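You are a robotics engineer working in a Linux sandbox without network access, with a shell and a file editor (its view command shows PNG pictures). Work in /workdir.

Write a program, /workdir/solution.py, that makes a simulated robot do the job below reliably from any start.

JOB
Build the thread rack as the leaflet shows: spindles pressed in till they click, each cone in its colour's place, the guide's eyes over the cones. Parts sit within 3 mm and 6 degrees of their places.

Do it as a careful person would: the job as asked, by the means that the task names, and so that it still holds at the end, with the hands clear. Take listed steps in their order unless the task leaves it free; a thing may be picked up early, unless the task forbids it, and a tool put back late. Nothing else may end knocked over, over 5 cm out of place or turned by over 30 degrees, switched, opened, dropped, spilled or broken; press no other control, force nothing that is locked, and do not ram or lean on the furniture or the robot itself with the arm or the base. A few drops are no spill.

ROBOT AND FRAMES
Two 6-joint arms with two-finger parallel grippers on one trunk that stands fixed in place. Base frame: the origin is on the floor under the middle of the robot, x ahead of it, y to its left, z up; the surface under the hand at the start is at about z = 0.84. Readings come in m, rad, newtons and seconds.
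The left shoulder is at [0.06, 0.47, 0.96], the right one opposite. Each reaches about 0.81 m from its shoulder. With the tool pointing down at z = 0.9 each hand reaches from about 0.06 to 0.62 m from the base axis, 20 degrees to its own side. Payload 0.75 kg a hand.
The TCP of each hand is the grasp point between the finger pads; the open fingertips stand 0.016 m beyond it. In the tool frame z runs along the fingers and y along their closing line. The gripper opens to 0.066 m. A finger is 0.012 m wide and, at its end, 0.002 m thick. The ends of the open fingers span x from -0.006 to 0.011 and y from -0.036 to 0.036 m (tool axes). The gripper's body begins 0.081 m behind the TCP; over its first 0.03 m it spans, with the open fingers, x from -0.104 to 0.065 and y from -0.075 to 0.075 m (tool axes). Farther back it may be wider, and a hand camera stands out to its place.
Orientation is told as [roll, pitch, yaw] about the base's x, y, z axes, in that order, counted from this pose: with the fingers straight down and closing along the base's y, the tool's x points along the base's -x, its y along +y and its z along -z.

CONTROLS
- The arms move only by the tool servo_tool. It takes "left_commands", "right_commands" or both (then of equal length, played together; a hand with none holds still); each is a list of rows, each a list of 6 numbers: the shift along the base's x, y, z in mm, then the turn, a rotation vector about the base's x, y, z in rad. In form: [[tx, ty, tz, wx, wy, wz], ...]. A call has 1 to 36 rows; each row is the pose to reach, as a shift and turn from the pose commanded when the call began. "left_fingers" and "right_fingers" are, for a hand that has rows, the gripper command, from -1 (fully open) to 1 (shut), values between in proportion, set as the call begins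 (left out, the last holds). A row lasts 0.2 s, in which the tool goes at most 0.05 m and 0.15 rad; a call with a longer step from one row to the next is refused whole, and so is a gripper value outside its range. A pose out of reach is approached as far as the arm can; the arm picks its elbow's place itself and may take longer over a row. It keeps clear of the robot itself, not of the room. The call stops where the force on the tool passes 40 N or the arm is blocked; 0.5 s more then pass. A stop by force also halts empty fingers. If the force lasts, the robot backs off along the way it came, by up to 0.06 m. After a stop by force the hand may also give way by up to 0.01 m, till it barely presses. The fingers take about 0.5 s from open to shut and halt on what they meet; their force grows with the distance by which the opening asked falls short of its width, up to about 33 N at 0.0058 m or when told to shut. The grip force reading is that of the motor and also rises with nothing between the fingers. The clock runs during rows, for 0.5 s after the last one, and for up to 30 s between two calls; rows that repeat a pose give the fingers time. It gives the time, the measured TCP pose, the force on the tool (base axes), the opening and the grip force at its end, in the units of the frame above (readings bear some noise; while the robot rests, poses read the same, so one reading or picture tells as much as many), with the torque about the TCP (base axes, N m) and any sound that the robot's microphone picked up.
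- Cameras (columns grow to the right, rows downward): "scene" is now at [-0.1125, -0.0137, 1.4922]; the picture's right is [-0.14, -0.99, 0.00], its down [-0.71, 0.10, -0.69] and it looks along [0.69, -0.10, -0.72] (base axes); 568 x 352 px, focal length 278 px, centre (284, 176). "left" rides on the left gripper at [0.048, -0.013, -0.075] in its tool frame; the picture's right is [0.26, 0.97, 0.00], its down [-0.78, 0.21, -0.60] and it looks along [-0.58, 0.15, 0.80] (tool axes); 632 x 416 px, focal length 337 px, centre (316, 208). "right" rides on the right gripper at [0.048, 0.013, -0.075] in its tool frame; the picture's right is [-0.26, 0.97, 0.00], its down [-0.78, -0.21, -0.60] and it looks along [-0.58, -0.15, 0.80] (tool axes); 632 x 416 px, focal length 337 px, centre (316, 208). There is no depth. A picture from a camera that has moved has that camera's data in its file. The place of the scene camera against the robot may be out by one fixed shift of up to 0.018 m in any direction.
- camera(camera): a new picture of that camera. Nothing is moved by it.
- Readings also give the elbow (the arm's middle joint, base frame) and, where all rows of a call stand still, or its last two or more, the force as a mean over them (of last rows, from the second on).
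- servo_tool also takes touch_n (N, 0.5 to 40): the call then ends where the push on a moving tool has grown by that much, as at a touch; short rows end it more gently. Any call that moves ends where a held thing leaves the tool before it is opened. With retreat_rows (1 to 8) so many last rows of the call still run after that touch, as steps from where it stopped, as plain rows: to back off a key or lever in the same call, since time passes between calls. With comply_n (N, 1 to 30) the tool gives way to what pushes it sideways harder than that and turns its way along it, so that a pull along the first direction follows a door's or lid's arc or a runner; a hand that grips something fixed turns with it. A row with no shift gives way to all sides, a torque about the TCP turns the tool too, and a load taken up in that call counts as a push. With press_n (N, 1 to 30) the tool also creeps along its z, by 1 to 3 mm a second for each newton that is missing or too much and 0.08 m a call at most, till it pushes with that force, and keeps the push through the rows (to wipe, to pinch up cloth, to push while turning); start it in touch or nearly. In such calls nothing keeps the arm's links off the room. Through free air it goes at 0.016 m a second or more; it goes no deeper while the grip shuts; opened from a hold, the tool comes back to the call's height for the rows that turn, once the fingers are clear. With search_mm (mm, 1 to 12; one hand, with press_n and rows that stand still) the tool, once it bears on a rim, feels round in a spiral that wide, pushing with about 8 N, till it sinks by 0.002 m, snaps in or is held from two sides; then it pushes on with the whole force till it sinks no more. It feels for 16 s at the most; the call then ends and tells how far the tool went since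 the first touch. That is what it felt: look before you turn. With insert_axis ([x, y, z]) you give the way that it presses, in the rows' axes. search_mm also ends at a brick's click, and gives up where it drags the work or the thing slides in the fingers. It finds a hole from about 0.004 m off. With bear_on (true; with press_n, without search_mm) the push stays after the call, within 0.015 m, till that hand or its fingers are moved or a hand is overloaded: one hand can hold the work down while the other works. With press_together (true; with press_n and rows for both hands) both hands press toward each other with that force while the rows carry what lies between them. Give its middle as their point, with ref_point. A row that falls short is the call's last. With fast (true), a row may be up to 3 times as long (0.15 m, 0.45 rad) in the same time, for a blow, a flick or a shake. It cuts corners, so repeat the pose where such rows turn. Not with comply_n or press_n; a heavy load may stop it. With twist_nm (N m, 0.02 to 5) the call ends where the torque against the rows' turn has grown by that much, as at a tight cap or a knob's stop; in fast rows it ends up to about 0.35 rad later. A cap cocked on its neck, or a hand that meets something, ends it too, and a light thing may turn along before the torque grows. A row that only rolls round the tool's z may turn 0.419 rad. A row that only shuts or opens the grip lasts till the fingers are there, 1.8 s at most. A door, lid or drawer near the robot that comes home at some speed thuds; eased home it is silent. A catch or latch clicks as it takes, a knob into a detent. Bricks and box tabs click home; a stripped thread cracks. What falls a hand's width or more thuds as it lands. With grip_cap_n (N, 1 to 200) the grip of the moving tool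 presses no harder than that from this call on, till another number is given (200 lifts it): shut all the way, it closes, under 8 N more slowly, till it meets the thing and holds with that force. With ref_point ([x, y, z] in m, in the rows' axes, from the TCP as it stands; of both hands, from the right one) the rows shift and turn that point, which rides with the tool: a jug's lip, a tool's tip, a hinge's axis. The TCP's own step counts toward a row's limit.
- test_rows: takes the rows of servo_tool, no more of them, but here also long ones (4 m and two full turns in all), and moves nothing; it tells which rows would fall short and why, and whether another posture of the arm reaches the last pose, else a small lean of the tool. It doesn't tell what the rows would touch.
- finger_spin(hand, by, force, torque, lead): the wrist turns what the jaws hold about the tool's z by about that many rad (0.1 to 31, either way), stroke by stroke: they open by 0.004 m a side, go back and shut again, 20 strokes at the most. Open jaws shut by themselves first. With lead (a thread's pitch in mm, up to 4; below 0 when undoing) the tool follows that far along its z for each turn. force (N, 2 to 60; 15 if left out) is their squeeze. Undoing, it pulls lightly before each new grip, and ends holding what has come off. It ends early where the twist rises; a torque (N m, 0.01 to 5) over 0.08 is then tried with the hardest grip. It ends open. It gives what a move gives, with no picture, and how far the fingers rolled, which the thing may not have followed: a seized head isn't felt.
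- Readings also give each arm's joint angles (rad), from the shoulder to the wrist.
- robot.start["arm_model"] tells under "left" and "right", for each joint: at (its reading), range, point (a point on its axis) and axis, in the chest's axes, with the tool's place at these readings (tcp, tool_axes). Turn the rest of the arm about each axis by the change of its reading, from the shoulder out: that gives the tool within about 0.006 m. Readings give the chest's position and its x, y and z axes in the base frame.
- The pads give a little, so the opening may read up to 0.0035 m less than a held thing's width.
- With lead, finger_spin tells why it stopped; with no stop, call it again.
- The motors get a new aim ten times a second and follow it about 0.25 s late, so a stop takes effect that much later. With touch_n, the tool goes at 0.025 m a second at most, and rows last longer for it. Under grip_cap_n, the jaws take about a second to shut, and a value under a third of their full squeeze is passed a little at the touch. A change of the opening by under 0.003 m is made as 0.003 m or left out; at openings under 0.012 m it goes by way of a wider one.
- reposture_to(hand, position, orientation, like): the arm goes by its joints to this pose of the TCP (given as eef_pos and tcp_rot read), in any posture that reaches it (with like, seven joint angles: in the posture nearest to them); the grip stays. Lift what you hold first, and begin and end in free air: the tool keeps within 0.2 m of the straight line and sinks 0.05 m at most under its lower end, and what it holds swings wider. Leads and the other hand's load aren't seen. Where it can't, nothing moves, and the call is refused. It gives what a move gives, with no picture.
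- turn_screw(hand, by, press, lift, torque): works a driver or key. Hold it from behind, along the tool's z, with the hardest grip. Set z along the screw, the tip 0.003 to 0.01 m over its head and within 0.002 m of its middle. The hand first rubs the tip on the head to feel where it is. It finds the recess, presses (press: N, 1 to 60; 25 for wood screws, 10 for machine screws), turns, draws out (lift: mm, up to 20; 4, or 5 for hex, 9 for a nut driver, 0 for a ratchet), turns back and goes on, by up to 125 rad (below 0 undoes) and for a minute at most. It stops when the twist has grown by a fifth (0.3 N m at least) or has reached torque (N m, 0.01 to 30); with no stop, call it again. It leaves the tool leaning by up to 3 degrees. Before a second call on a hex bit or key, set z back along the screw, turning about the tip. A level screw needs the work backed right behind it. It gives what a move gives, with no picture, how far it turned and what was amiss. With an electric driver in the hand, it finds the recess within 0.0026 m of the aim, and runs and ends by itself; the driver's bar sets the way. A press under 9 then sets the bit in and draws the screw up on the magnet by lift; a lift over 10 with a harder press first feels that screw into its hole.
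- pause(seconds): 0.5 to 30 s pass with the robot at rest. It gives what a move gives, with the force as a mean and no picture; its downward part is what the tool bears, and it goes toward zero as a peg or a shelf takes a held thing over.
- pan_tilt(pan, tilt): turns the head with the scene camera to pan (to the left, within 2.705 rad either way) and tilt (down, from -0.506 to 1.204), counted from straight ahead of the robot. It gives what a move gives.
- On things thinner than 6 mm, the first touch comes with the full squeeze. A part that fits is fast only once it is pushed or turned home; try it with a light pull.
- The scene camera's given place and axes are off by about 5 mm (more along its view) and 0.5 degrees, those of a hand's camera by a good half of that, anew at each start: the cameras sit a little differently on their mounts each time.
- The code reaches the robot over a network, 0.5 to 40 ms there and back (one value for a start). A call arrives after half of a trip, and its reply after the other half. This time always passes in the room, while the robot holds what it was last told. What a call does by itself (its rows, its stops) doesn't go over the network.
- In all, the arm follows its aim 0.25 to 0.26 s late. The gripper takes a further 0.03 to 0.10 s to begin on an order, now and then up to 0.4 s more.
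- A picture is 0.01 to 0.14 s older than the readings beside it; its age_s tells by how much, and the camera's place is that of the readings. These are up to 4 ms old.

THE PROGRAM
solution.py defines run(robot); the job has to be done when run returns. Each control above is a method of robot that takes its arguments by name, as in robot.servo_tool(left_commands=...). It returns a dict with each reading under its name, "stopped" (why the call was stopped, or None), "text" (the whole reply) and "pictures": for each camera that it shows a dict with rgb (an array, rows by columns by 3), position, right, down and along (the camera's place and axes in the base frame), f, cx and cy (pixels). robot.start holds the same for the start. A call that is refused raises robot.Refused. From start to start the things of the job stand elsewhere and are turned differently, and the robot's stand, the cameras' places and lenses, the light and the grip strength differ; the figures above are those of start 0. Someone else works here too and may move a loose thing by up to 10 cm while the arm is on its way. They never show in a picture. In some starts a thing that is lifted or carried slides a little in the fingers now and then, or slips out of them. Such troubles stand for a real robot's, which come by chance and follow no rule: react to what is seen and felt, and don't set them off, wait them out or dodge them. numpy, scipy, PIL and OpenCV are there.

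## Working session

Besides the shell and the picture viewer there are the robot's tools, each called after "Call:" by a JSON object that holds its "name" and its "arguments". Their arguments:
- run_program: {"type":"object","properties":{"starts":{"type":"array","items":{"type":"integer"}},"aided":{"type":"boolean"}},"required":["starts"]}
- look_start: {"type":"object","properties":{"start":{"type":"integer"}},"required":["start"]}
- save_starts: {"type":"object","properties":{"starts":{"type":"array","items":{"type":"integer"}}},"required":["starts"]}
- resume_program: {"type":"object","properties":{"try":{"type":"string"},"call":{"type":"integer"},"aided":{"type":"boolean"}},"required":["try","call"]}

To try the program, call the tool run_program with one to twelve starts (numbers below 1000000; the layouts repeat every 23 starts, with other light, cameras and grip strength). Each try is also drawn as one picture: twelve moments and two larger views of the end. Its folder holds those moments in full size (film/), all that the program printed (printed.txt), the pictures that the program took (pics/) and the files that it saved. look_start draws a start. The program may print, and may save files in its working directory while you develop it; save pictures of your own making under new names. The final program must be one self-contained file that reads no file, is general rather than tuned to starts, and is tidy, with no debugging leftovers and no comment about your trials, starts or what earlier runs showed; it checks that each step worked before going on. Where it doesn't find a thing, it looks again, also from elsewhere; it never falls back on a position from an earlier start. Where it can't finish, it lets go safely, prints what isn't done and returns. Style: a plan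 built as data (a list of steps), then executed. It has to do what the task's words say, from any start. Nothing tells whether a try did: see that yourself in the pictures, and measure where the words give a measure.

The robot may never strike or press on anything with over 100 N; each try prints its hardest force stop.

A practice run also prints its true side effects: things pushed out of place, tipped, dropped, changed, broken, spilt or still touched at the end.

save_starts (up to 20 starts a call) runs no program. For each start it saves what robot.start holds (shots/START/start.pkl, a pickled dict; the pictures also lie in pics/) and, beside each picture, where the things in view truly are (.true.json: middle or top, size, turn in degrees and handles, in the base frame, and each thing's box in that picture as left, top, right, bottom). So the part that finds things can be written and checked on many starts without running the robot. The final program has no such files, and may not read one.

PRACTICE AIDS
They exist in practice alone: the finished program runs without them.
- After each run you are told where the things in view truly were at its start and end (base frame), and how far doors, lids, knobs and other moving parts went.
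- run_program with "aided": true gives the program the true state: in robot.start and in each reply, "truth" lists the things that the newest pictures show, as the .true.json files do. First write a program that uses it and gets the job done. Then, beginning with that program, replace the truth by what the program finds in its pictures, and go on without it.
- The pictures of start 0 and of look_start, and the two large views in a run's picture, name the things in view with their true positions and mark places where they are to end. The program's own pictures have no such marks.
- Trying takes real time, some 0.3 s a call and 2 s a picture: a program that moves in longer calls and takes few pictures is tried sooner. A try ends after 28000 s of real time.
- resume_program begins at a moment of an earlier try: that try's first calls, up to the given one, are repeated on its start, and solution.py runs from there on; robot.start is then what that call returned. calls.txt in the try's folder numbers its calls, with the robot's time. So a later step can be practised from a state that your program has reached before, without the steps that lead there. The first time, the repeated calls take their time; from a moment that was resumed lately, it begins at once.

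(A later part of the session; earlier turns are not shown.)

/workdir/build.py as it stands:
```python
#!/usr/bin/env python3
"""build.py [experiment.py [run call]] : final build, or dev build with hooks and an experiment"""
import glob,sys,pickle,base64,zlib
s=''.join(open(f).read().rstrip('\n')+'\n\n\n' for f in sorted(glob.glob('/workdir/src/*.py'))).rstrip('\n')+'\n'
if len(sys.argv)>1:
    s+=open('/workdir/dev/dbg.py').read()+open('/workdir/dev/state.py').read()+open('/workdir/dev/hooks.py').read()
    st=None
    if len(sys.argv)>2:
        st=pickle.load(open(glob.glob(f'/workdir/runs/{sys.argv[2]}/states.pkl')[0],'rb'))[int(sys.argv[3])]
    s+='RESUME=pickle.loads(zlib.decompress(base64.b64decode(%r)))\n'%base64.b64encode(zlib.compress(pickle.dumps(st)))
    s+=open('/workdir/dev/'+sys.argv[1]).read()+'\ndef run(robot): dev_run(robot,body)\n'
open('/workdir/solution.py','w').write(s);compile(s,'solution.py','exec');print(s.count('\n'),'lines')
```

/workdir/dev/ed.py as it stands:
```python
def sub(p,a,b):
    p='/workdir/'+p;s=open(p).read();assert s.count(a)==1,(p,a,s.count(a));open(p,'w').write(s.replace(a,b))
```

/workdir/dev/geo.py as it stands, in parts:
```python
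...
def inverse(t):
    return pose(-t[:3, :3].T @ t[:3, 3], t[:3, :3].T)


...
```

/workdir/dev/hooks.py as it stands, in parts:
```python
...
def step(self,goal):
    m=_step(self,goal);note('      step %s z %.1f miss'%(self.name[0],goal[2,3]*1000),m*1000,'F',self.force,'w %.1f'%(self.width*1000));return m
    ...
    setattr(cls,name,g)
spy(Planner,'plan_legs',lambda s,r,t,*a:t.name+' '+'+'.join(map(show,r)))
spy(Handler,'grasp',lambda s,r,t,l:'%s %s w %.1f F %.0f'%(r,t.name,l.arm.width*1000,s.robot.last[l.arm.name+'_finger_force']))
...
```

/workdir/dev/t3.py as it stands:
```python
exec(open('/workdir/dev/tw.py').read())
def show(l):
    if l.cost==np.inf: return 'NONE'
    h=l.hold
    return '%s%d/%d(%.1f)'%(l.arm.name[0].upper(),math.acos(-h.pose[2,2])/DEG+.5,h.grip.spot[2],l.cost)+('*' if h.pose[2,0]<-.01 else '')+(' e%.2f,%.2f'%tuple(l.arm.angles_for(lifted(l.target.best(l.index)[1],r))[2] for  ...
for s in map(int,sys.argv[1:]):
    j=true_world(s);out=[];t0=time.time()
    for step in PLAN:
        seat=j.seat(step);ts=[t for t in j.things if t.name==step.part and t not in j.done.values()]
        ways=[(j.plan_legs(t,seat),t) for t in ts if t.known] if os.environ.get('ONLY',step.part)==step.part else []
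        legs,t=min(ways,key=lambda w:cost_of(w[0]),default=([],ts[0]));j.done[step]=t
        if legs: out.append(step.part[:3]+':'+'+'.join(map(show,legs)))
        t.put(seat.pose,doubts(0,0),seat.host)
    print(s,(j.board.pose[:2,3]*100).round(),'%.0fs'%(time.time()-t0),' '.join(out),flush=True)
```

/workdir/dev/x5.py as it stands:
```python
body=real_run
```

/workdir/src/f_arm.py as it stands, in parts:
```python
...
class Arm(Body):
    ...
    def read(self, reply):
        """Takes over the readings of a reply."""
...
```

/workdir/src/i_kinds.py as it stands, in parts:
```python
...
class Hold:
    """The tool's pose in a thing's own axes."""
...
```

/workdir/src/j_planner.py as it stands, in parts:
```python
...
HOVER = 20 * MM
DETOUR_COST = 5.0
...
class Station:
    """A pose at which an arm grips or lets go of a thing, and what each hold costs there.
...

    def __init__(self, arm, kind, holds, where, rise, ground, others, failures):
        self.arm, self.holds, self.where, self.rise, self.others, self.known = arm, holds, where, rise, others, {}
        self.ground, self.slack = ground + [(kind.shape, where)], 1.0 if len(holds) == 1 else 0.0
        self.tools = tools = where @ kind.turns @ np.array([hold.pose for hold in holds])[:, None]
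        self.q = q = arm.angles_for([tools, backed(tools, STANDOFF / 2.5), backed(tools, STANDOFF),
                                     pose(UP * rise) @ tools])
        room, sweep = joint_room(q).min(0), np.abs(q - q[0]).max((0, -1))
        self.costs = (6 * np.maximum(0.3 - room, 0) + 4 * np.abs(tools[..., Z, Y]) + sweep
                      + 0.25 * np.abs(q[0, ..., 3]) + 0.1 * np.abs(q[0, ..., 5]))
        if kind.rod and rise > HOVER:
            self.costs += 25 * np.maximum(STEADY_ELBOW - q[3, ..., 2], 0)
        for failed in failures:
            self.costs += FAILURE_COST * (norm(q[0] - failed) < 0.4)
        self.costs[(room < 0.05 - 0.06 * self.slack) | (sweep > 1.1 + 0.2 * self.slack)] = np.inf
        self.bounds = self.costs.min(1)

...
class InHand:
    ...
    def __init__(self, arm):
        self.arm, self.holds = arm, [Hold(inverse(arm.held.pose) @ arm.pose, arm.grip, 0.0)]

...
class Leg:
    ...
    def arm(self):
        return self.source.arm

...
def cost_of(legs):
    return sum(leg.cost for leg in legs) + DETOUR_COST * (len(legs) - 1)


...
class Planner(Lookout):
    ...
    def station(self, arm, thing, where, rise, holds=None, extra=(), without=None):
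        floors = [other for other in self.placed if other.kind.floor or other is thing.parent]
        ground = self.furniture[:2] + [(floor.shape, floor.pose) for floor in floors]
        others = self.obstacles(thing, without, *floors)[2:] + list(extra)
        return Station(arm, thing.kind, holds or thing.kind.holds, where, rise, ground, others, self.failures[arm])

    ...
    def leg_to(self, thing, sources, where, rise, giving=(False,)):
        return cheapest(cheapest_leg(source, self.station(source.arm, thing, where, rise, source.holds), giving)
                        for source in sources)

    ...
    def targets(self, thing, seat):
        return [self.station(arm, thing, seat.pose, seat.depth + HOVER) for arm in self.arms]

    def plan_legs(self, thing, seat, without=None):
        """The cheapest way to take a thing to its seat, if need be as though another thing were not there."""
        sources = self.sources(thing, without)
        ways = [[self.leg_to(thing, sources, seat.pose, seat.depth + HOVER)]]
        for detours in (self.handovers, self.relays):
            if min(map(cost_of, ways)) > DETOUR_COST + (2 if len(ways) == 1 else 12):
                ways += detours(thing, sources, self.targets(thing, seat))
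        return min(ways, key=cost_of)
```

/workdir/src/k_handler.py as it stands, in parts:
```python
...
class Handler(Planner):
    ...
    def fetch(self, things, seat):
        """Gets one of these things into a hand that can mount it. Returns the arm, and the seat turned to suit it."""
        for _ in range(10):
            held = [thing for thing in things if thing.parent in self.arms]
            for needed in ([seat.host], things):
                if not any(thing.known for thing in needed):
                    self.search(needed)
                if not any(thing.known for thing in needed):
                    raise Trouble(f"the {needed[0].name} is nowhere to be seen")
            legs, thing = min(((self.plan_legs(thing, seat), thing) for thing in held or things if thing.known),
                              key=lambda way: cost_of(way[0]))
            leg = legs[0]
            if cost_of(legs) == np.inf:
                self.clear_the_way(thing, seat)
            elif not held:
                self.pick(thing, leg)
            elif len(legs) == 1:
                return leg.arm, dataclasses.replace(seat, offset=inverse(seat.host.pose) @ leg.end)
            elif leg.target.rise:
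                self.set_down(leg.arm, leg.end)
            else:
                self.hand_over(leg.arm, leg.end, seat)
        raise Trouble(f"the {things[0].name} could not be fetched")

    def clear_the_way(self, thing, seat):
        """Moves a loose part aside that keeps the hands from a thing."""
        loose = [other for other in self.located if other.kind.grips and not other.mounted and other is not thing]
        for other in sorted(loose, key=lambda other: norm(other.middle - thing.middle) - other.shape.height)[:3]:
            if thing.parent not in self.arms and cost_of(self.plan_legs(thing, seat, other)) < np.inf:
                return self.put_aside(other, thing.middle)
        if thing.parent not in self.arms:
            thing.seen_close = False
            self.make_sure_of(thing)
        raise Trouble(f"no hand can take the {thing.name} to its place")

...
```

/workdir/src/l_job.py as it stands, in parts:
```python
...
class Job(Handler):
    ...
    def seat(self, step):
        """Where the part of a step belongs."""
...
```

Call:
{"name": "run_program", "arguments": {"starts": [73,77,70,66], "aided": true}}

```text
start 73: the program ran to its end; ended at 507 s after 154 calls; force stops 0; side effects: none; picture: runs/035_start73/film.png
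truly, at the start (base frame, m): cone pad middle [0.365, 0.328, 0.855], turned -100.0 degrees; cone holder middle [0.414, -0.122, 0.869], turned -67.0 degrees; cone pad middle [0.461, 0.243, 0.855], turned -91.0 degrees; cone holder middle [0.541, -0.191, 0.869], turned 147.0 degrees; cone pad middle [0.54, 0.404, 0.844], turned -98.0 degrees; cone holder middle [0.65, -0.168, 0.869], turned 34.0 degrees; cone of thread middle [0.605, -0.27, 0.904], turned -90.0 degrees; cone of thread middle [0.441, -0.292, 0.904], turned 2.0 degrees; cone of thread middle [0.51, -0.27, 0.904], turned -90.0 degrees; square mast middle [0.56, 0.335, 0.951], turned -90.0 degrees; thread guide middle [0.42, 0.047, 0.862], turned -116.0 degrees; spindle middle [0.415, 0.19, 0.896], turned -90.0 degrees; spindle middle [0.51, 0.19, 0.896], turned -90.0 degrees; spindle middle [0.605, 0.19, 0.896], turned -90.0 degrees
truly, at the end (base frame, m): cone pad middle [0.365, 0.328, 0.855], turned -100.0 degrees; cone holder middle [0.414, -0.122, 0.869], turned -67.0 degrees; cone pad middle [0.461, 0.243, 0.855], turned -91.0 degrees; cone holder middle [0.541, -0.191, 0.869], turned 147.0 degrees; cone pad middle [0.54, 0.404, 0.844], turned -98.0 degrees; cone holder middle [0.65, -0.168, 0.869], turned 34.0 degrees; cone of thread middle [0.605, -0.27, 0.904], turned -90.0 degrees; cone of thread middle [0.441, -0.292, 0.904], turned 2.0 degrees; cone of thread middle [0.51, -0.27, 0.904], turned -90.0 degrees; square mast middle [0.56, 0.335, 0.951], turned -90.0 degrees; thread guide middle [0.42, 0.047, 0.862], turned -116.0 degrees; spindle middle [0.553, 0.01, 0.899], turned 97.0 degrees; spindle middle [0.553, -0.075, 0.899], turned 69.0 degrees; spindle middle [0.605, 0.19, 0.896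], turned -90.0 degrees
The thread rack is built.
calls 155 pics 37 t 506.7 real 1945

start 77: the program ran to its end; ended at 485 s after 182 calls; force stops 0; side effects: none; picture: runs/035_start77/film.png
truly, at the start (base frame, m): cone pad middle [0.4, 0.246, 0.855], turned -156.0 degrees; cone holder middle [0.494, -0.251, 0.869], turned -162.0 degrees; cone pad middle [0.591, 0.358, 0.844], turned -147.0 degrees; cone holder middle [0.371, -0.174, 0.869], turned 19.0 degrees; cone pad middle [0.662, 0.222, 0.855], turned 132.0 degrees; cone holder middle [0.623, -0.211, 0.869], turned -29.0 degrees; cone of thread middle [0.605, -0.32, 0.904], turned -90.0 degrees; cone of thread middle [0.383, -0.321, 0.904], turned -107.0 degrees; cone of thread middle [0.406, -0.48, 0.862], turned -157.0 degrees; square mast middle [0.56, 0.285, 0.951], turned -90.0 degrees; thread guide middle [0.424, -0.04, 0.862], turned -90.0 degrees; spindle middle [0.415, 0.14, 0.896], turned -90.0 degrees; spindle middle [0.51, 0.14, 0.896], turned -90.0 degrees; spindle middle [0.605, 0.14, 0.896], turned -90.0 degrees; thread kit board middle [0.51, -0.04, 0.86], turned -90.0 degrees; thread rack base middle [0.575, -0.04, 0.873], turned -90.0 degrees
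truly, at the end (base frame, m): cone pad middle [0.4, 0.246, 0.855], turned -156.0 degrees; cone holder middle [0.494, -0.251, 0.869], turned -162.0 degrees; cone pad middle [0.591, 0.358, 0.844], turned -147.0 degrees; cone holder middle [0.371, -0.174, 0.869], turned 19.0 degrees; cone pad middle [0.662, 0.222, 0.855], turned 132.0 degrees; cone holder middle [0.623, -0.211, 0.869], turned -29.0 degrees; cone of thread middle [0.605, -0.32, 0.904], turned -90.0 degrees; cone of thread middle [0.383, -0.321, 0.904], turned -107.0 degrees; cone of thread middle [0.406, -0.48, 0.862], turned -157.0 degrees; square mast middle [0.56, 0.285, 0.951], turned -90.0 degrees; thread guide middle [0.424, -0.04, 0.862], turned -90.0 degrees; spindle middle [0.553, -0.04, 0.899], turned -4.0 degrees; spindle middle [0.553, -0.125, 0.899], turned 95.0 degrees; spindle middle [0.605, 0.14, 0.896], turned -90.0 degrees
The thread rack is built.
calls 183 pics 42 t 484.7 real 1818

start 70: the program ran to its end; ended at 465 s after 173 calls; force stops 0; side effects: none; picture: runs/035_start70/film.png
truly, at the start (base frame, m): cone pad middle [0.382, 0.3, 0.855], turned 30.0 degrees; cone holder middle [0.463, -0.227, 0.869], turned 22.0 degrees; cone pad middle [0.574, 0.374, 0.844], turned -61.0 degrees; cone holder middle [0.289, -0.231, 0.863], turned -7.0 degrees; cone pad middle [0.469, 0.353, 0.844], turned 166.0 degrees; cone holder middle [0.393, -0.249, 0.869], turned 3.0 degrees; cone of thread middle [0.555, -0.32, 0.904], turned -90.0 degrees; cone of thread middle [0.377, -0.346, 0.904], turned 25.0 degrees; cone of thread middle [0.46, -0.32, 0.904], turned -90.0 degrees; square mast middle [0.51, 0.285, 0.951], turned -90.0 degrees; thread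 guide middle [0.374, -0.04, 0.862], turned -90.0 degrees; spindle middle [0.365, 0.14, 0.896], turned -90.0 degrees; spindle middle [0.46, 0.14, 0.896], turned -90.0 degrees; spindle middle [0.555, 0.14, 0.896], turned -90.0 degrees; thread kit board middle [0.46, -0.04, 0.86], turned -90.0 degrees; thread rack base middle [0.525, -0.04, 0.873], turned -90.0 degrees
truly, at the end (base frame, m): cone pad middle [0.382, 0.3, 0.855], turned 30.0 degrees; cone holder middle [0.463, -0.227, 0.869], turned 22.0 degrees; cone pad middle [0.574, 0.374, 0.844], turned -61.0 degrees; cone holder middle [0.289, -0.231, 0.863], turned -8.0 degrees; cone pad middle [0.469, 0.353, 0.844], turned 166.0 degrees; cone holder middle [0.393, -0.249, 0.869], turned 3.0 degrees; cone of thread middle [0.555, -0.32, 0.904], turned -90.0 degrees; cone of thread middle [0.377, -0.346, 0.904], turned 25.0 degrees; cone of thread middle [0.46, -0.32, 0.904], turned -90.0 degrees; square mast middle [0.51, 0.285, 0.951], turned -90.0 degrees; thread guide middle [0.374, -0.04, 0.862], turned -90.0 degrees; spindle middle [0.365, 0.14, 0.896], turned -90.0 degrees; spindle middle [0.503, -0.125, 0.899], turned 39.0 degrees; spindle middle [0.503, -0.04, 0.899], turned 64.0 degrees
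The thread rack is built.
calls 174 pics 40 t 464.8 real 1665

start 66: the program ran to its end; ended at 526 s after 187 calls; force stops 0; side effects: none; picture: runs/035_start66/film.png
truly, at the start (base frame, m): cone pad middle [0.577, 0.374, 0.844], turned 68.0 degrees; cone holder middle [0.414, -0.201, 0.869], turned 55.0 degrees; cone pad middle [0.362, 0.254, 0.855], turned -3.0 degrees; cone holder middle [0.511, -0.24, 0.869], turned -62.0 degrees; cone pad middle [0.612, 0.257, 0.855], turned 99.0 degrees; cone holder middle [0.65, -0.228, 0.869], turned 93.0 degrees; cone of thread middle [0.605, -0.32, 0.904], turned -90.0 degrees; cone of thread middle [0.388, -0.286, 0.904], turned 20.0 degrees; cone of thread middle [0.407, -0.493, 0.862], turned -158.0 degrees; square mast middle [0.56, 0.285, 0.951], turned -90.0 degrees; thread guide middle [0.424, -0.04, 0.862], turned -90.0 degrees; spindle middle [0.415, 0.14, 0.896], turned -90.0 degrees; spindle middle [0.51, 0.14, 0.896], turned -90.0 degrees; spindle middle [0.605, 0.14, 0.896], turned -90.0 degrees; thread kit board middle [0.51, -0.04, 0.86], turned -90.0 degrees; thread rack base middle [0.575, -0.04, 0.873], turned -90.0 degrees
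truly, at the end (base frame, m): cone pad middle [0.577, 0.374, 0.844], turned 68.0 degrees; cone holder middle [0.414, -0.201, 0.869], turned 55.0 degrees; cone pad middle [0.362, 0.254, 0.855], turned -3.0 degrees; cone holder middle [0.511, -0.24, 0.869], turned -62.0 degrees; cone pad middle [0.612, 0.257, 0.855], turned 99.0 degrees; cone holder middle [0.65, -0.228, 0.869], turned 93.0 degrees; cone of thread middle [0.605, -0.32, 0.904], turned -90.0 degrees; cone of thread middle [0.388, -0.286, 0.904], turned 20.0 degrees; cone of thread middle [0.407, -0.493, 0.862], turned -158.0 degrees; square mast middle [0.56, 0.285, 0.951], turned -90.0 degrees; thread guide middle [0.424, -0.04, 0.862], turned -90.0 degrees; spindle middle [0.553, -0.125, 0.899], turned 68.0 degrees; spindle middle [0.553, -0.04, 0.899], turned 128.0 degrees; spindle middle [0.605, 0.14, 0.896], turned -90.0 degrees
The thread rack is built.
calls 188 pics 47 t 525.6 real 1914
```

```bash
cd /workdir; for s in 73 77 70 66; do ./ov.py 035_start$s | cut -c1-250; grep -E "forced|hand_over|grasp|enter" runs/035_start$s/detail.txt | cut -c1-150; done; nproc; uptime
```

```text
## 035_start73
   23 surveyed +23/6
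   85 spindle right +62/15 L45/75 L55/75 hand_o 17s
  152 spindle middle +67/15 L55/75 L65/75 hand_o rf2mm0.70 rf2mm0.62 20s
  end [!! The thread rack is built.] [!! calls 155 pics 37 t 506.7 real 1945]
  > plan_legs #0 0s forced L65/75(1.0)+R45/38(6.2)
  > plan_legs #0 0s forced L55/75(1.3)+R45/38(5.6)
  > plan_legs #0 0s forced L45/75(1.9)+R45/38(5.5)
  > grasp #33 97.8s True spindle w 8.7 F 33
  > plan_legs #0 0s forced L55/75(0.5)+R45/38(5.7)
  > grasp #52 84.5s True spindle w 8.4 F 33
  > hand_over #55 179.1s 
  > enter #75 99.8s rel [-0.1  0.4  6.3] tilt [0.1 0.4 0. ] sd [0.8 0.3 0.6]
  > plan_legs #0 0s forced L65/75(1.1)+R45/38(5.9)
  > plan_legs #0 0s forced L55/75(1.3)+R45/38(5.7)
  > grasp #97 107.6s True spindle w 8.7 F 33
  > plan_legs #0 0s forced L65/75(0.5)+R45/38(6.3)
  > grasp #114 57.5s True spindle w 8.4 F 33
  > hand_over #117 133.6s 
  > enter #141 150.9s rel [-0.   0.5  3.4] tilt [ 1.4 -0.6  0. ] sd [0.4 0.7 0.2]
## 035_start77
   26 surveyed +26/8 search
  115 spindle right +89/18 L45/75 L44/75 hand_o rf1mm0.78 rf3mm0.75 17s
  179 spindle middle +64/15 L55/75 R65/75 hand_o rf1mm0.70 14s
  end [!! The thread rack is built.] [!! calls 183 pics 42 t 484.7 real 1818]
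  > plan_legs #0 0s forced L65/75(1.0)+R50/38(5.6)
  > plan_legs #0 0s forced L45/75(1.4)+R50/36(4.5)
  > plan_legs #0 0s forced L45/75(1.8)+R50/36(4.5)
  > grasp #41 85.7s True spindle w 8.7 F 25
  > plan_legs #0 0s forced L44/75(0.5)+R50/36(4.4)
  > grasp #58 43.6s True spindle w 8.7 F 25
  > hand_over #61 121.7s 
  > enter #105 185.8s rel [-0.3  0.2  5.5] tilt [-0.7 -0.1  0. ] sd [0.5 0.3 0.3]
  > plan_legs #0 0s forced R65/75(1.3)+L45/36(4.1)
  > plan_legs #0 0s forced L55/75(1.3)+R50/36(4.2)
  > grasp #128 64.1s True spindle w 8.7 F 25
  > plan_legs #0 0s forced R65/75(0.5)+L45/36(3.9)
  > grasp #144 49.6s True spindle w 8.7 F 25
  > hand_over #147 125.4s 
  > enter #170 132.9s rel [-0.7  0.1  7.7] tilt [ 0.7  0.8 -0. ] sd [0.4 0.4 0.2]
## 035_start70
   20 surveyed +20/6
   81 spindle right +61/15 L45/75 L55/75 hand_o 8s
  171 spindle middle +90/18 L55/75 L55/75 hand_o rf1mm0.77 rf1mm0.78 17s
  end [!! The thread rack is built.] [!! calls 174 pics 40 t 464.8 real 1665]
  > plan_legs #0 0s forced L65/75(1.1)+R50/36(4.3)
  > plan_legs #0 0s forced L55/75(1.3)+R45/36(3.4)
  > plan_legs #0 0s forced L45/75(1.9)+R45/36(3.5)
  > grasp #35 128.6s True spindle w 9.0 F 22
  > plan_legs #0 0s forced L55/75(0.6)+R45/36(3.5)
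  > grasp #52 35.9s True spindle w 8.6 F 22
  > hand_over #55 132.9s 
  > enter #74 82.9s rel [-0.8  0.4  4.5] tilt [ 0.1  2.7 -0. ] sd [0.5 0.3 0.5]
  > plan_legs #0 0s forced R65/75(1.2)+L45/36(3.4)
  > plan_legs #0 0s forced L55/75(1.3)+R45/36(3.3)
  > grasp #98 90.8s True spindle w 9.0 F 22
  > plan_legs #0 0s forced L55/75(0.5)+R45/36(3.5)
  > grasp #117 48.4s True spindle w 9.0 F 22
  > hand_over #120 151.0s 
  > enter #161 168.6s rel [-0.8 -0.1  4.3] tilt [-0.6  0.3  0. ] sd [0.5 0.3 0.4]
## 035_start66
   21 surveyed +21/6
  114 spindle right +93/25 L45/75 L65/75 hand_o rf7mm0.85 rf5mm0.81 rf9mm0.83 rf8mm0.68 8s
  184 spindle middle +70/15 L45/75 L65/75 hand_o rf0mm0.72 rf1mm0.82 rf1mm0.72 17s
  end [!! The thread rack is built.] [!! calls 188 pics 47 t 525.6 real 1914]
  > plan_legs #0 0s forced L65/75(1.1)+R50/36(4.5)
  > plan_legs #0 0s forced L45/75(1.4)+R50/36(4.4)
  > plan_legs #0 0s forced L45/75(1.8)+R50/36(4.4)
  > grasp #34 79.8s True spindle w 8.4 F 33
  > plan_legs #0 0s forced L65/75(0.6)+R50/36(4.5)
  > grasp #48 135.2s True spindle w 8.7 F 33
  > hand_over #51 228.5s 
  > enter #107 217.6s rel [-0.1 -0.3  5.3] tilt [-0.1 -0.2  0. ] sd [1.  0.4 0.9]
  > plan_legs #0 0s forced L65/75(1.2)+R50/36(4.6)
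  > plan_legs #0 0s forced L45/75(1.5)+R50/36(4.5)
  > grasp #123 61.5s True spindle w 8.4 F 33
  > plan_legs #0 0s forced L65/75(0.6)+R50/36(4.5)
  > grasp #143 95.5s True spindle w 8.7 F 33
  > hand_over #146 198.9s 
  > enter #174 151.2s rel [-0.7 -0.9  5.7] tilt [-0.3  0.6 -0. ] sd [0.4 0.5 0.3]
2
 05:32:08 up  2:56,  0 users,  load average: 0.17, 0.65, 1.24
```

```bash
cd /workdir && cat src/e_vision.py
```

```text
# ---------------------------------------------------------------------------
# Seeing: the edges of the shapes are fitted to the edges in a picture
# ---------------------------------------------------------------------------
GAMMA = 2.2
DIRECTIONS = 12
NEAR_REACHES = [4, 3, 2, 1.5, 1.2, 1, 1]
WIDE_REACHES = [6.5] + NEAR_REACHES
FAR_REACHES = [12, 9] + WIDE_REACHES
AGREEING = 0.25
MAT_FLOOR = 2


@dataclasses.dataclass(frozen=True)
class Tint:
    """A colour as logarithms of red to green, blue to green and brightness, in light that gives the mat its tint."""
    mean: tuple
    spread: tuple


MAT_TINT = np.array([-0.28, 0.01, 0.0])
MAT_IN_ANY_LIGHT = [Tint(MAT_TINT + np.array([1, -0.75, 0]) * warmth, (0.08, 0.08, 9.0))
                    for warmth in (0.02, 0.1, -0.06, 0.17, -0.13)]


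def vivid(image):
    grey = image.mean(2, keepdims=True)
    return grey + 1.5 * (image - grey)


def peaks(scores, least, radius, count):
    """(row, column) of the highest scores that lie well apart."""
    scores, found = scores.copy(), []
    while len(found) < count and scores.max() > least:
        found.append(np.unravel_index(scores.argmax(), scores.shape))
        cv2.circle(scores, (int(found[-1][1]), int(found[-1][0])), int(radius), 0, -1)
    return found


def standing_out(tints, floors, width):
    """How much each pixel differs from the floor round it. The floors are numbered from 1.
    On the mat, what is merely darker is taken for a shadow."""
    floors = floors * (ndimage.minimum_filter(floors, 5) == ndimage.maximum_filter(floors, 5))
    excess = np.zeros_like(tints)
    for number in np.unique(floors[floors > 0]):
        excess[floors == number] = tints[floors == number] - np.median(tints[floors == number], 0)
    filled = excess[tuple(ndimage.distance_transform_edt(floors == 0, return_distances=False, return_indices=True))]
    shading = cv2.medianBlur(np.clip(128 + 100 * filled, 0, 255).astype(np.uint8), 2 * int(2.5 * width) + 1)
    local = excess - (shading - 127.5) / 100
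    excess[..., 2] = np.minimum(excess, local)[..., 2].clip(0)
    excess[floors != MAT_FLOOR] = local[floors != MAT_FLOOR]
    contrast = np.square(excess / (0.1, 0.1, 0.2)).sum(2)
    return (contrast ** 2 / (contrast ** 2 + 1) * (floors > 0)).astype(np.float32)


def rod_scores(marked, length, width):
    """For each pixel, how much more a rod through it is marked than its sides and ends are, and its heading."""
    best, headings, half = np.zeros_like(marked), np.zeros(marked.shape), int(length / 2 + 3 * width)
    half_rod, flank = (length / 4, 0, length / 2), (0, 1.6 * width, length)
    end = (length / 2 + 1.6 * width, 0, 2 * width)
    for angle in np.arange(0, 180, 4) * DEG:
        along, across = np.tensordot(rot(Z, -angle)[:2, :2], np.indices((2 * half + 1,) * 2)[::-1] - half, 1)
        patches = [(np.abs(along - side * a) < size / 2) & (np.abs(across - side * b) < width / 2)
                   for a, b, size in (half_rod, flank, end) for side in (-1, 1)]
        means = [cv2.filter2D(marked, -1, patch / patch.sum()) for patch in patches]
        score = np.min(means[:2], 0) - np.max(means[2:], 0)
        best, headings = np.maximum(best, score), np.where(score > best, angle, headings)
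    return best, headings


@dataclasses.dataclass
class Trace:
    """The part of a body's contour that a camera should see, in the body's own axes."""
    points: np.ndarray
    directions: np.ndarray
    weights: np.ndarray


class View:
    """One picture and the camera that took it."""

    def __init__(self, picture, camera, arm):
        self.camera, self.arm, self.focal, self.sights = camera, arm, picture["f"], {}
        self.centre = np.array([picture["cx"], picture["cy"]]) - 0.5
        self.rgb = np.asarray(picture["rgb"], np.float32)
        self.size = np.array(self.rgb.shape[1::-1])
        self.light = cv2.GaussianBlur(vivid((self.rgb / 255) ** GAMMA), (0, 0), 0.6)
        red, green, blue = np.moveaxis(np.log(cv2.GaussianBlur(self.rgb, (0, 0), 0.8) + 8), 2, 0)
        self.tints = np.dstack([red - green, blue - green, (red + green + blue) / 3 - 4])

    def project(self, points):
        local = apply(inverse(self.camera.pose), points)
        return self.centre + self.focal * local[..., :2] / np.maximum(local[..., 2:], 1e-3)

    def shows(self, pixels):
        return ((pixels > 4) & (pixels < self.size - 5)).all(-1)

    def unhidden(self, points, blockers):
        """Which of these points are in the picture and well clear of the blockers (shape, pose, margin)."""
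        shown, eye = self.shows(self.project(points)), self.camera.pose[:3, 3]
        for shape, where, margin in blockers:
            back = inverse(where)
            shown[shown] = ~shape.hides(apply(back, points[shown]), apply(back, eye), margin + 2 * MM)
        return shown

    def point_at(self, pixels, height):
        """Where the rays of these pixels meet a level plane."""
        eye = self.camera.pose
        rays = (np.asarray(pixels) - self.centre) / self.focal @ eye[:3, :2].T + eye[:3, Z]
        return eye[:3, 3] + rays * (height - eye[Z, 3]) / np.minimum(rays[..., Z:], -1e-3)

    def rates(self, points):
        """Pixels of some points, their depth, and how the pixels move with a shift and turn of the points."""
        eye = self.camera.pose
        local = apply(inverse(eye), points)
        depth = np.maximum(local[:, Z:], 1e-3)
        slopes = local[:, :2] / depth
        by_shift = (eye[:3, :2].T - slopes[..., None] * eye[:3, Z]) * (self.focal / depth)[..., None]
        by_turn = np.cross(points[:, None], by_shift)
        return self.centre + self.focal * slopes, depth[:, 0], np.concatenate([by_shift, by_turn], -1)

    def lay_out(self, trace, where):
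        """Pixels, their normals, depths and rates for a trace at a pose."""
        pixels, depth, rates = self.rates(apply(where, trace.points))
        along = unit(np.einsum("nij,nj->ni", rates[..., :3], trace.directions @ where[:3, :3].T))
        return pixels, np.c_[-along[:, 1], along[:, 0]], depth, rates

    def trace(self, shape, where, blockers):
        """Works out which edges of a shape show; blockers are (shape, pose, margin)."""
        eye = self.camera.pose[:3, 3]
        points, directions, lines = shape.contour(apply(inverse(where), eye))
        pixels, normals, depth, _ = self.lay_out(Trace(points, directions, None), where)
        shown = np.flatnonzero(self.shows(pixels) & (depth > 0.02))
        for other, place, margin in [(shape, where, -0.05 * MM)] + blockers:
            if len(shown):
                back = inverse(place)
                shown = shown[~other.hides(apply(back @ where, points[shown]), apply(back, eye), margin)]
        shown = shown[np.unique(np.c_[lines[shown], pixels[shown] // 2], axis=0, return_index=True)[1]]
        pixels, normals, lines = pixels[shown], normals[shown], lines[shown]
        apart = pixels[:, None] - pixels
        blurred_together = ((norm(apart) < 12) & (np.abs((apart * normals[:, None]).sum(-1)) < 2.5)
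                            & (lines[:, None] != lines) & (np.abs(normals @ normals.T) > 0.9)).any(1)
        weights = np.minimum(1, 5 / np.bincount(lines)[lines]) * np.where(blurred_together, 0.15, 1)
        return Trace(points[shown], directions[shown], weights)

    def nearest_edges(self, pixels, normals, reach):
        """For each point, the offset of the likeliest edge along its normal, and how clear that edge is."""
        half = int(max(3, 2.5 * reach)) * 2 + 2
        steps = np.arange(-half, half + 1) / 2
        sideways = np.c_[normals[:, 1], -normals[:, 0]]
        profile = 0
        for aside in (-1, 0, 1):
            grid = ((pixels + aside * sideways)[:, None] + steps[:, None] * normals[:, None]).astype(np.float32)
            profile = profile + cv2.remap(self.light, grid, None, cv2.INTER_CUBIC, borderMode=cv2.BORDER_REPLICATE) / 3
        slope = norm(profile[:, 2:] - profile[:, :-2])
        before, here, after, steps = slope[:, :-2], slope[:, 1:-1], slope[:, 2:], steps[2:-2]
        level = np.maximum(profile[:, 2:-2].mean(-1), 0.004)
        strength = here * 255 / GAMMA * level ** (1 / GAMMA - 1)
        score = np.where((here >= before) & (here > after), strength / (strength + 12), 0)
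        best = np.arange(len(pixels)), (score * np.exp(-0.5 * (steps / reach) ** 2)).argmax(1)
        bend = np.minimum(before[best] - 2 * here[best] + after[best], -1e-9)
        offsets = steps[best[1]] + 0.5 * np.clip(0.5 * (before[best] - after[best]) / bend, -0.5, 0.5)
        return offsets, (score[best] > 0) * strength[best] ** 2 / (strength[best] ** 2 + 36)

    def support(self, trace, where):
        """The share of a trace that lies on edges of the picture."""
        if len(trace.points) == 0:
            return 0.0
        offsets, clear = self.nearest_edges(*self.lay_out(trace, where)[:2], 1.5)
        return float(np.mean(np.minimum(1, 1.5 * clear) * np.exp(-0.5 * (offsets / 0.8) ** 2)))

    def edge_maps(self):
        """How much each pixel looks like an edge, for each direction of the edge's normal."""
        image = cv2.GaussianBlur(vivid(self.rgb), (0, 0), 1.0)
        dx, dy = cv2.Sobel(image, -1, 1, 0) / 8, cv2.Sobel(image, -1, 0, 1) / 8
        xx, xy, yy = (dx * dx).sum(2), (dx * dy).sum(2), (dy * dy).sum(2)
        angles = np.arange(DIRECTIONS, dtype=np.float32)[:, None, None] * math.pi / DIRECTIONS
        slopes = np.sqrt(np.abs((xx + yy) / 2 + (xx - yy) / 2 * np.cos(2 * angles) + xy * np.sin(2 * angles)))
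        excess = np.maximum(slopes - np.roll(slopes, DIRECTIONS // 2, 0), 0)
        return excess / (excess + 3)

    def slide(self, pixels, normals, reach, slack=0):
        """Slides a contour over the picture: the best few (score, shift) within reach."""
        rim = reach + slack
        total, chosen = 0, np.unique(np.linspace(0, len(pixels) - 1, 90).astype(int))
        kinds = np.round(np.arctan2(normals[:, 1], normals[:, 0]) * DIRECTIONS / math.pi).astype(int) % DIRECTIONS
        for pixel, kind in zip(pixels[chosen], kinds[chosen]):
            window = cv2.getRectSubPix(self.edge_maps[kind], (2 * rim + 1,) * 2, tuple(pixel))
            total = total + (cv2.dilate(window, np.ones((2 * slack + 1,) * 2)) if slack else window)
        total = cv2.GaussianBlur(total / len(chosen), (0, 0), 0.5 + slack / 2)
        total -= np.median(total)
        rows, columns = np.nonzero(total == cv2.dilate(total, np.ones((5, 5))))
        return [(float(total[rows[i], columns[i]]), np.array([columns[i], rows[i]]) - rim)
                for i in np.argsort(-total[rows, columns])[:4]]

    def likeness(self, tint, rows=slice(None), columns=slice(None)):
        return np.exp(-0.5 * (((self.tints[rows, columns] - tint.mean) / tint.spread) ** 2).sum(-1)).astype(np.float32)

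    def tinted(self, kind, where):
        """How well the picture's colours suit a thing of this kind at this pose."""
        core = np.vstack([0.6 * s.corners + 0.4 * s.corners.mean(0) for s in kind.shape.solids[kind.coloured]])
        pixels = self.project(apply(where, core))
        columns, rows = pixels[self.shows(pixels)].round().astype(int).T
        return float(self.likeness(kind.tint, rows, columns).sum() / len(pixels))

    def sees(self, body, needed=0.4):
        support, count = self.sights.get(body, (0, 0))
        return support > needed and count >= 15

    def misses(self, body, needed=0.4):
        support, count = self.sights.get(body, (0, 0))
        return support <= needed and count >= 30


def rough_shifts(view, traces):
    """Finds roughly where each body's contour lies, so that the shifts of all agree with the belief."""
    belief, eye_sway = view.camera.belief, view.camera.sway()
    entries = []
    for body, trace in traces.items():
        if len(trace.points) < 12 or body.shape is BOARD:
            continue
        pixels, normals, _, rates = view.lay_out(trace, body.pose)
        sway, middle = body.sway() - eye_sway, rates.mean(0)
        cov = sway @ belief.cov @ sway.T
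        doubt = math.sqrt(np.trace(middle @ cov @ middle.T))
        warp = math.sqrt(np.einsum("nij,jk,nik->", rates - middle, cov, rates - middle) / len(rates))
        found = view.slide(pixels, normals, int(np.clip(3 * doubt + 3, 6, 80)), int(min(warp / 1.5, 4)))
        worth = 40 * min(1.0, len(pixels) / 40)
        entries.append((body, middle @ sway, 1.5 + warp / 2, [(worth * (s - 0.12), at) for s, at in found]))
    if not entries:
        return {}
    entries.sort(key=lambda entry: -entry[3][0][0])
    rates = np.vstack([entry[1] for entry in entries])
    cov = rates @ belief.cov @ rates.T + np.diag(np.repeat([entry[2] ** 2 for entry in entries], 2))
    beam = [(0.0, {})]
    for i, entry in enumerate(entries):
        beam += [(gain + worth, {**shifts, i: at}) for gain, shifts in beam for worth, at in entry[3] if worth > 0]

        def cost(guess):
            rows = [2 * k + axis for k in guess[1] for axis in (0, 1)]
            shifts = np.ravel(list(guess[1].values()))
            return shifts @ np.linalg.solve(cov[np.ix_(rows, rows)], shifts) / 2 - guess[0]

        beam = sorted(beam, key=cost)[:8]
    return {entries[i][0]: at for i, at in beam[0][1].items()}


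@dataclasses.dataclass
class Fit:
    """A state of the belief, what the picture adds to the state before, and (support, points in view) of each body."""
    value: np.ndarray
    cov: np.ndarray
    information: np.ndarray
    pull: np.ndarray
    sights: dict = None

    def gain_over(self, other):
        return sum((support - other.sights[body][0]) * min(count, other.sights[body][1], 150)
                   for body, (support, count) in self.sights.items())


def posterior(cov, information):
    out = np.linalg.solve(np.eye(len(cov)) + cov @ information, cov)
    return (out + out.T) / 2


class Observation:
    """Refines the belief from one picture. Blockers are (shape, pose, margin) of what is not fitted."""

    def __init__(self, view, bodies, blockers):
        self.view, self.bodies, self.blockers, self.belief = view, bodies, blockers, view.camera.belief
        self.value, self.cov = self.belief.value.copy(), self.belief.cov.copy()

    def traces(self, chosen):
        solids = {body: (body.shape, body.pose, body.rim) for body in self.bodies if body.known}
        return {body: self.view.trace(body.shape, body.pose,
                                      self.blockers + [solid for other, solid in solids.items() if other is not body])
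                for body in chosen}

    def fit_edges(self, bodies, shifts, reaches):
        """Moves the belief till the bodies' edges lie on the picture's, first by the shifts, then by the reaches."""
        view, belief = self.view, self.belief
        for stage, reach in enumerate([None] * bool(shifts) + reaches):
            if stage < 2 or reach in (4, 1.5):
                traces = self.traces(bodies)
            information, pull, eye_sway = np.zeros_like(self.cov), np.zeros_like(self.value), view.camera.sway()
            for body, trace in traces.items():
                if len(trace.points) < 4 or (reach is None and body not in shifts):
                    continue
                pixels, normals, depth, rates = view.lay_out(trace, body.pose)
                if reach is None:
                    offsets, weights = normals @ shifts[body], np.full(len(pixels), 1.5 / len(pixels))
                else:
                    offsets, clear = view.nearest_edges(pixels, normals, reach)
                    noise = (0.4 * reach) ** 2 + (0.3 * MM * view.focal / depth) ** 2
                    weights = trace.weights * clear / (1 + (offsets / (0.5 * reach)) ** 2) / noise
                rows, sway = np.einsum("ni,nij->nj", normals, rates), body.sway() - eye_sway
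                information += sway.T @ (rows.T * weights @ rows) @ sway
                pull += sway.T @ (rows.T @ (weights * offsets))
            pull += information @ (belief.value - self.value)
            cov = posterior(belief.cov, information)
            belief.value = self.value + cov @ pull
        return Fit(belief.value, cov, information, pull)

    def attempt(self, cov, reaches, fresh=(), start=None):
        """One fit, from the belief or from an earlier fit, and once more without the bodies that do not agree."""
        self.belief.value, self.belief.cov = self.value, cov
        if start:
            shifts, chosen = {}, [body for body in self.bodies if start.sights[body][0] > AGREEING]
        else:
            shifts = rough_shifts(self.view, self.traces([body for body in self.bodies if body not in fresh]))
            shifts.update({body: np.zeros(2) for body in fresh})
            chosen = [body for body in self.bodies if body in shifts or body.shape is BOARD]
        for _ in range(2):
            self.belief.value = start.value if start else self.value
            fit = self.fit_edges(chosen, shifts, reaches)
            fit.sights = {body: (self.view.support(trace, body.pose), len(trace.points))
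                          for body, trace in self.traces(self.bodies).items()}
            agreeing = [body for body, (support, count) in fit.sights.items() if support > AGREEING and count >= 6]
            if set(agreeing) == set(chosen):
                break
            chosen = agreeing
        return fit

    def least_doubt(self, fit, jolts):
        """The belief's covariance with only those jolts added that it takes to explain a fit."""
        def surprise(cov):
            return (np.linalg.slogdet(np.eye(len(cov)) + cov @ fit.information)[1]
                    - fit.pull @ posterior(cov, fit.information) @ fit.pull)

        cov = self.cov
        for _ in jolts:
            wider = min((cov + jolt for jolt in jolts), key=surprise)
            if surprise(wider) > surprise(cov) - 4:
                break
            cov = wider
        return cov

    def refine(self, fresh=(), reaches=NEAR_REACHES):
        """The fresh bodies have just been found in this picture. If others fit badly, they or the camera may
        have been jolted. Returns (support, points in view) for each body."""
        fit = self.attempt(self.cov, reaches, fresh)
        poor = [body for body, (support, count) in fit.sights.items()
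                if support < 0.78 and count >= 25 and body.may_move and body not in fresh]
        if poor:
            self.belief.value = self.value
            jolts = [body.jolt() for body in poor + [self.view.arm] if body]
            second = self.attempt(self.cov + sum(jolts), FAR_REACHES, fresh)
            if second.gain_over(fit) > 8:
                second = self.attempt(self.least_doubt(second, jolts), NEAR_REACHES[1:], start=second)
                fit = second if second.gain_over(fit) > 8 else fit
        self.belief.value, self.belief.cov = fit.value.copy(), fit.cov
        return fit.sights
```

```bash
cd /workdir && cat > /tmp/e1.py <<'E'
exec(open('/workdir/dev/ed.py').read())
P='src/j_planner.py'
sub(P,'''    def __init__(self, arm, kind, holds, where, rise, ground, others, failures):
        self.arm, self.holds, self.where, self.rise, self.others, self.known = arm, holds, where, rise, others, {}
''','''    def __init__(self, arm, thing, holds, where, rise, ground, others, failures):
        self.arm, self.thing, self.holds, self.rise, self.others, self.known = arm, thing, holds, rise, others, {}
        kind = thing.kind
''')
sub(P,'''        self.arm, self.holds = arm, [Hold(inverse(arm.held.pose) @ arm.pose, arm.grip, 0.0)]''','''        self.arm, self.thing, self.holds = arm, arm.held, [Hold(inverse(arm.held.pose) @ arm.pose, arm.grip, 0.0)]''')
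sub(P,'return Station(arm, thing.kind, holds','return Station(arm, thing, holds')
sub(P,'''    def plan_legs(self, thing, seat, without=None):
        """The cheapest way to take a thing to its seat, if need be as though another thing were not there."""
        sources = self.sources(thing, without)
        ways = [[self.leg_to(thing, sources, seat.pose, seat.depth + HOVER)]]
        for detours in (self.handovers, self.relays):
            if min(map(cost_of, ways)) > DETOUR_COST + (2 if len(ways) == 1 else 12):
                ways += detours(thing, sources, self.targets(thing, seat))
        return min(ways, key=cost_of)''','''    def plan_legs(self, things, seat, without=None):
        """The cheapest way to take one of these things to a seat, if need be as though another were not there."""
        sources = {thing: self.sources(thing, without) for thing in things}
        ways = [[self.leg_to(thing, sources[thing], seat.pose, seat.depth + HOVER)] for thing in things]
        for detours, thing in itertools.product((self.handovers, self.relays), things):
            if min(map(cost_of, ways)) > DETOUR_COST + (12 if detours == self.relays and handed else 2):
                pass
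        return min(ways, key=cost_of)''')
sub(P,'''        for detours, thing in itertools.product((self.handovers, self.relays), things):
            if min(map(cost_of, ways)) > DETOUR_COST + (12 if detours == self.relays and handed else 2):
                pass
''','''        for detours in (self.handovers, self.relays):
            if min(map(cost_of, ways)) > DETOUR_COST + (2 if len(ways) == len(things) else 12):
                ways += [way for thing in things for way in detours(thing, sources[thing], self.targets(thing, seat))]
''')
H='src/k_handler.py'
sub(H,'''            legs, thing = min(((self.plan_legs(thing, seat), thing) for thing in held or things if thing.known),
                              key=lambda way: cost_of(way[0]))
            leg = legs[0]
''','''            legs = self.plan_legs([thing for thing in held or things if thing.known], seat)
            leg, thing = legs[0], legs[0].source.thing
''')
sub(H,'self.plan_legs(thing, seat, other)','self.plan_legs([thing], seat, other)')
sub('dev/hooks.py',"lambda s,r,t,*a:t.name+' '+'+'.join(map(show,r)))","lambda s,r,t,*a:t[0].name+' '+'+'.join(map(show,r)))")
sub('dev/t3.py',"ways=[(j.plan_legs(t,seat),t) for t in ts if t.known] if os.environ.get('ONLY',step.part)==step.part else []","ways=[(l,l[0].source.thing) for l in [j.plan_legs([t for t in ts if t.known],seat)]] if os.environ.get('ONLY',step.part)==step.part and ts[0].known else []")
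E
python3 /tmp/e1.py; grep -n "\.where" src/*.py dev/hooks.py dev/dbg.py | grep -v np.where; cd dev; export OMP_NUM_THREADS=1 OPENBLAS_NUM_THREADS=1; (python3 t3.py 0 1 2 3 4 6 > /tmp/t3a.txt 2>&1 & python3 t3.py 8 9 15 17 19 20 > /tmp/t3b.txt 2>&1; wait); cat /tmp/t3a.txt /tmp/t3b.txt
```

```text
0 [46. -9.] 35s spi:R45/36(1.0) spi:R45/36(1.0) spi:L40/36(1.1) pad:L25/5(0.6)+R20/5(1.4) pad:L25/5(0.7)+R25/5(1.7) pad:L30/5(3.2) hol:R36/21(1.4) hol:R18/21(1.7) hol:R36/21(3.5) red:R50/62(1.1) yel:R65/62(3.8) blu:R50/62(1.0) mas:L70/90(1.1)+R70/170(1.2) gui:R50/13(1.5)
1 [46. -4.] 39s spi:R45/36(1.1) spi:L45/36(1.0) spi:L40/36(1.0) pad:L25/5(0.7)+R25/5(1.7) pad:L45/5(2.8) pad:L35/5(1.2) hol:R48/21(2.0) hol:R30/21(1.3) hol:R30/21(1.3) red:R50/62(1.1) yel:R50/62(1.0) blu:R50/62(1.0) mas:L70/90(1.1)+R70/185(1.2) gui:R65/16(5.3)*
2 [ 51. -14.] 12s spi:R40/36(1.0) spi:R45/36(1.0) spi:L45/36(2.0) pad:R35/5(2.6) pad:R35/5(3.4) pad:L45/5(3.0) hol:R36/21(1.4) hol:R30/21(1.3) hol:R18/21(1.5) red:R45/62(1.2) yel:R50/62(1.0) blu:R50/62(1.0) mas:L70/90(1.1)+R70/185(1.3) gui:R50/13(1.6)
3 [51. -4.] 35s spi:R45/36(1.6) spi:L45/36(1.5) spi:L40/36(1.1) pad:L25/5(0.7)+R35/5(2.4) pad:L45/5(5.4) pad:L35/5(1.3) hol:R48/21(3.5) hol:R36/21(1.5) hol:R18/21(3.2) red:R60/62(1.5) yel:R50/62(1.0) blu:R50/62(1.0) mas:L70/90(1.1)+R80/185(1.7) gui:R45/13(1.0)+L35/2(1.2)+R80/16(4.0)
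4 [51.  1.] 34s spi:L55/72(3.8) spi:L45/36(1.0) spi:L40/36(1.0) pad:L35/5(2.4)+R25/5(2.9) pad:L40/5(2.4) pad:L35/5(1.3) hol:L42/21(1.9) hol:R48/21(2.1) hol:R30/21(3.6) red:R65/62(4.2) yel:R50/62(1.1) blu:R50/62(1.1) mas:L85/170(3.4) gui:R35/2(1.2)+L90/16(5.2)
6 [46. -9.] 26s spi:R45/36(1.0) spi:R45/36(1.0) spi:L40/36(1.1) pad:R35/5(2.6) pad:L25/5(0.8)+R25/5(1.7) pad:NONE hol:R36/21(1.3) hol:R30/21(1.2) hol:R18/21(1.9) red:R50/62(1.1) yel:R65/62(3.7) blu:R50/62(0.9) mas:L70/90(1.1)+R70/170(1.2) gui:R50/13(1.5)
8 [51. -4.] 28s spi:R45/36(1.6) spi:L45/36(1.5) spi:L40/36(1.1) pad:L25/5(0.6)+R35/5(2.4) pad:L45/5(5.4) pad:L50/5(5.6) hol:L42/21(2.6) hol:R36/21(1.5) hol:R18/21(2.0) red:R60/62(1.5) yel:R50/62(1.0) blu:R70/62(1.6) mas:L70/90(1.1)+R80/185(1.7) gui:R45/13(1.0)+L35/2(1.2)+R80/16(4.0)
9 [46. -9.] 30s spi:R45/36(1.0) spi:R45/36(1.0) spi:L40/36(1.1) pad:L25/5(0.9)+R20/5(1.4) pad:L50/5(5.8) pad:L35/5(3.8) hol:R36/21(1.4) hol:R24/21(1.5) hol:R30/21(1.2) red:R50/62(1.0) yel:R50/62(0.9) blu:R50/62(2.8) mas:L70/90(1.1)+R70/170(1.2) gui:R50/13(1.5)
15 [46. -9.] 28s spi:R45/36(1.0) spi:R45/36(1.0) spi:L40/36(1.1) pad:R40/5(3.7) pad:L50/5(7.5) pad:L35/5(1.5) hol:R36/21(1.4) hol:R18/21(1.8) hol:R6/21(1.5) red:R50/62(1.1) yel:R50/62(1.0) blu:R50/62(1.0) mas:L70/90(1.1)+R70/170(1.2) gui:R50/13(1.5)
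17 [ 46. -14.] 34s spi:R40/36(1.0) spi:R45/36(1.0) spi:L40/36(1.3) pad:L25/5(0.9)+R35/5(1.4) pad:L25/5(0.9)+R15/5(1.5) pad:L45/5(7.4)* hol:R30/21(1.1) hol:R24/21(1.4) hol:R6/21(1.4) red:R50/62(1.1) yel:R65/62(3.6) blu:R50/62(0.9) mas:L70/90(1.1)+R70/170(1.2) gui:R45/13(1.4)
19 [ 46. -19.] 29s spi:R45/36(0.9) spi:R45/36(0.9) spi:R40/36(1.1) pad:L25/5(0.6)+R35/5(1.2) pad:L25/5(0.8)+R15/5(1.6) pad:L50/5(7.6)* hol:R30/21(1.1) hol:R30/21(1.3) hol:R6/21(1.3) red:R50/62(1.0) yel:R50/62(0.9) blu:R50/62(0.9) mas:L70/90(1.2)+R70/170(1.2) gui:R45/13(1.4)
20 [51. -4.] 37s spi:R45/36(1.6) spi:L45/36(1.5) spi:L40/36(1.1) pad:L25/5(0.6)+R35/5(2.4) pad:L45/5(5.4) pad:NONE hol:R48/21(3.4) hol:R36/21(1.5) hol:R36/21(2.7) red:R60/62(1.5) yel:R50/62(1.0) blu:R70/62(1.6) mas:L70/90(1.1)+R80/185(1.7) gui:R45/13(1.0)+L35/2(1.2)+R80/16(4.0)
```

```bash
cd /workdir && awk 'length>120{print FILENAME": "FNR}' src/*.py; rm -rf bak/src036 && cp -r src bak/src036 && ./build.py x5.py
```

```text
2569 lines
```

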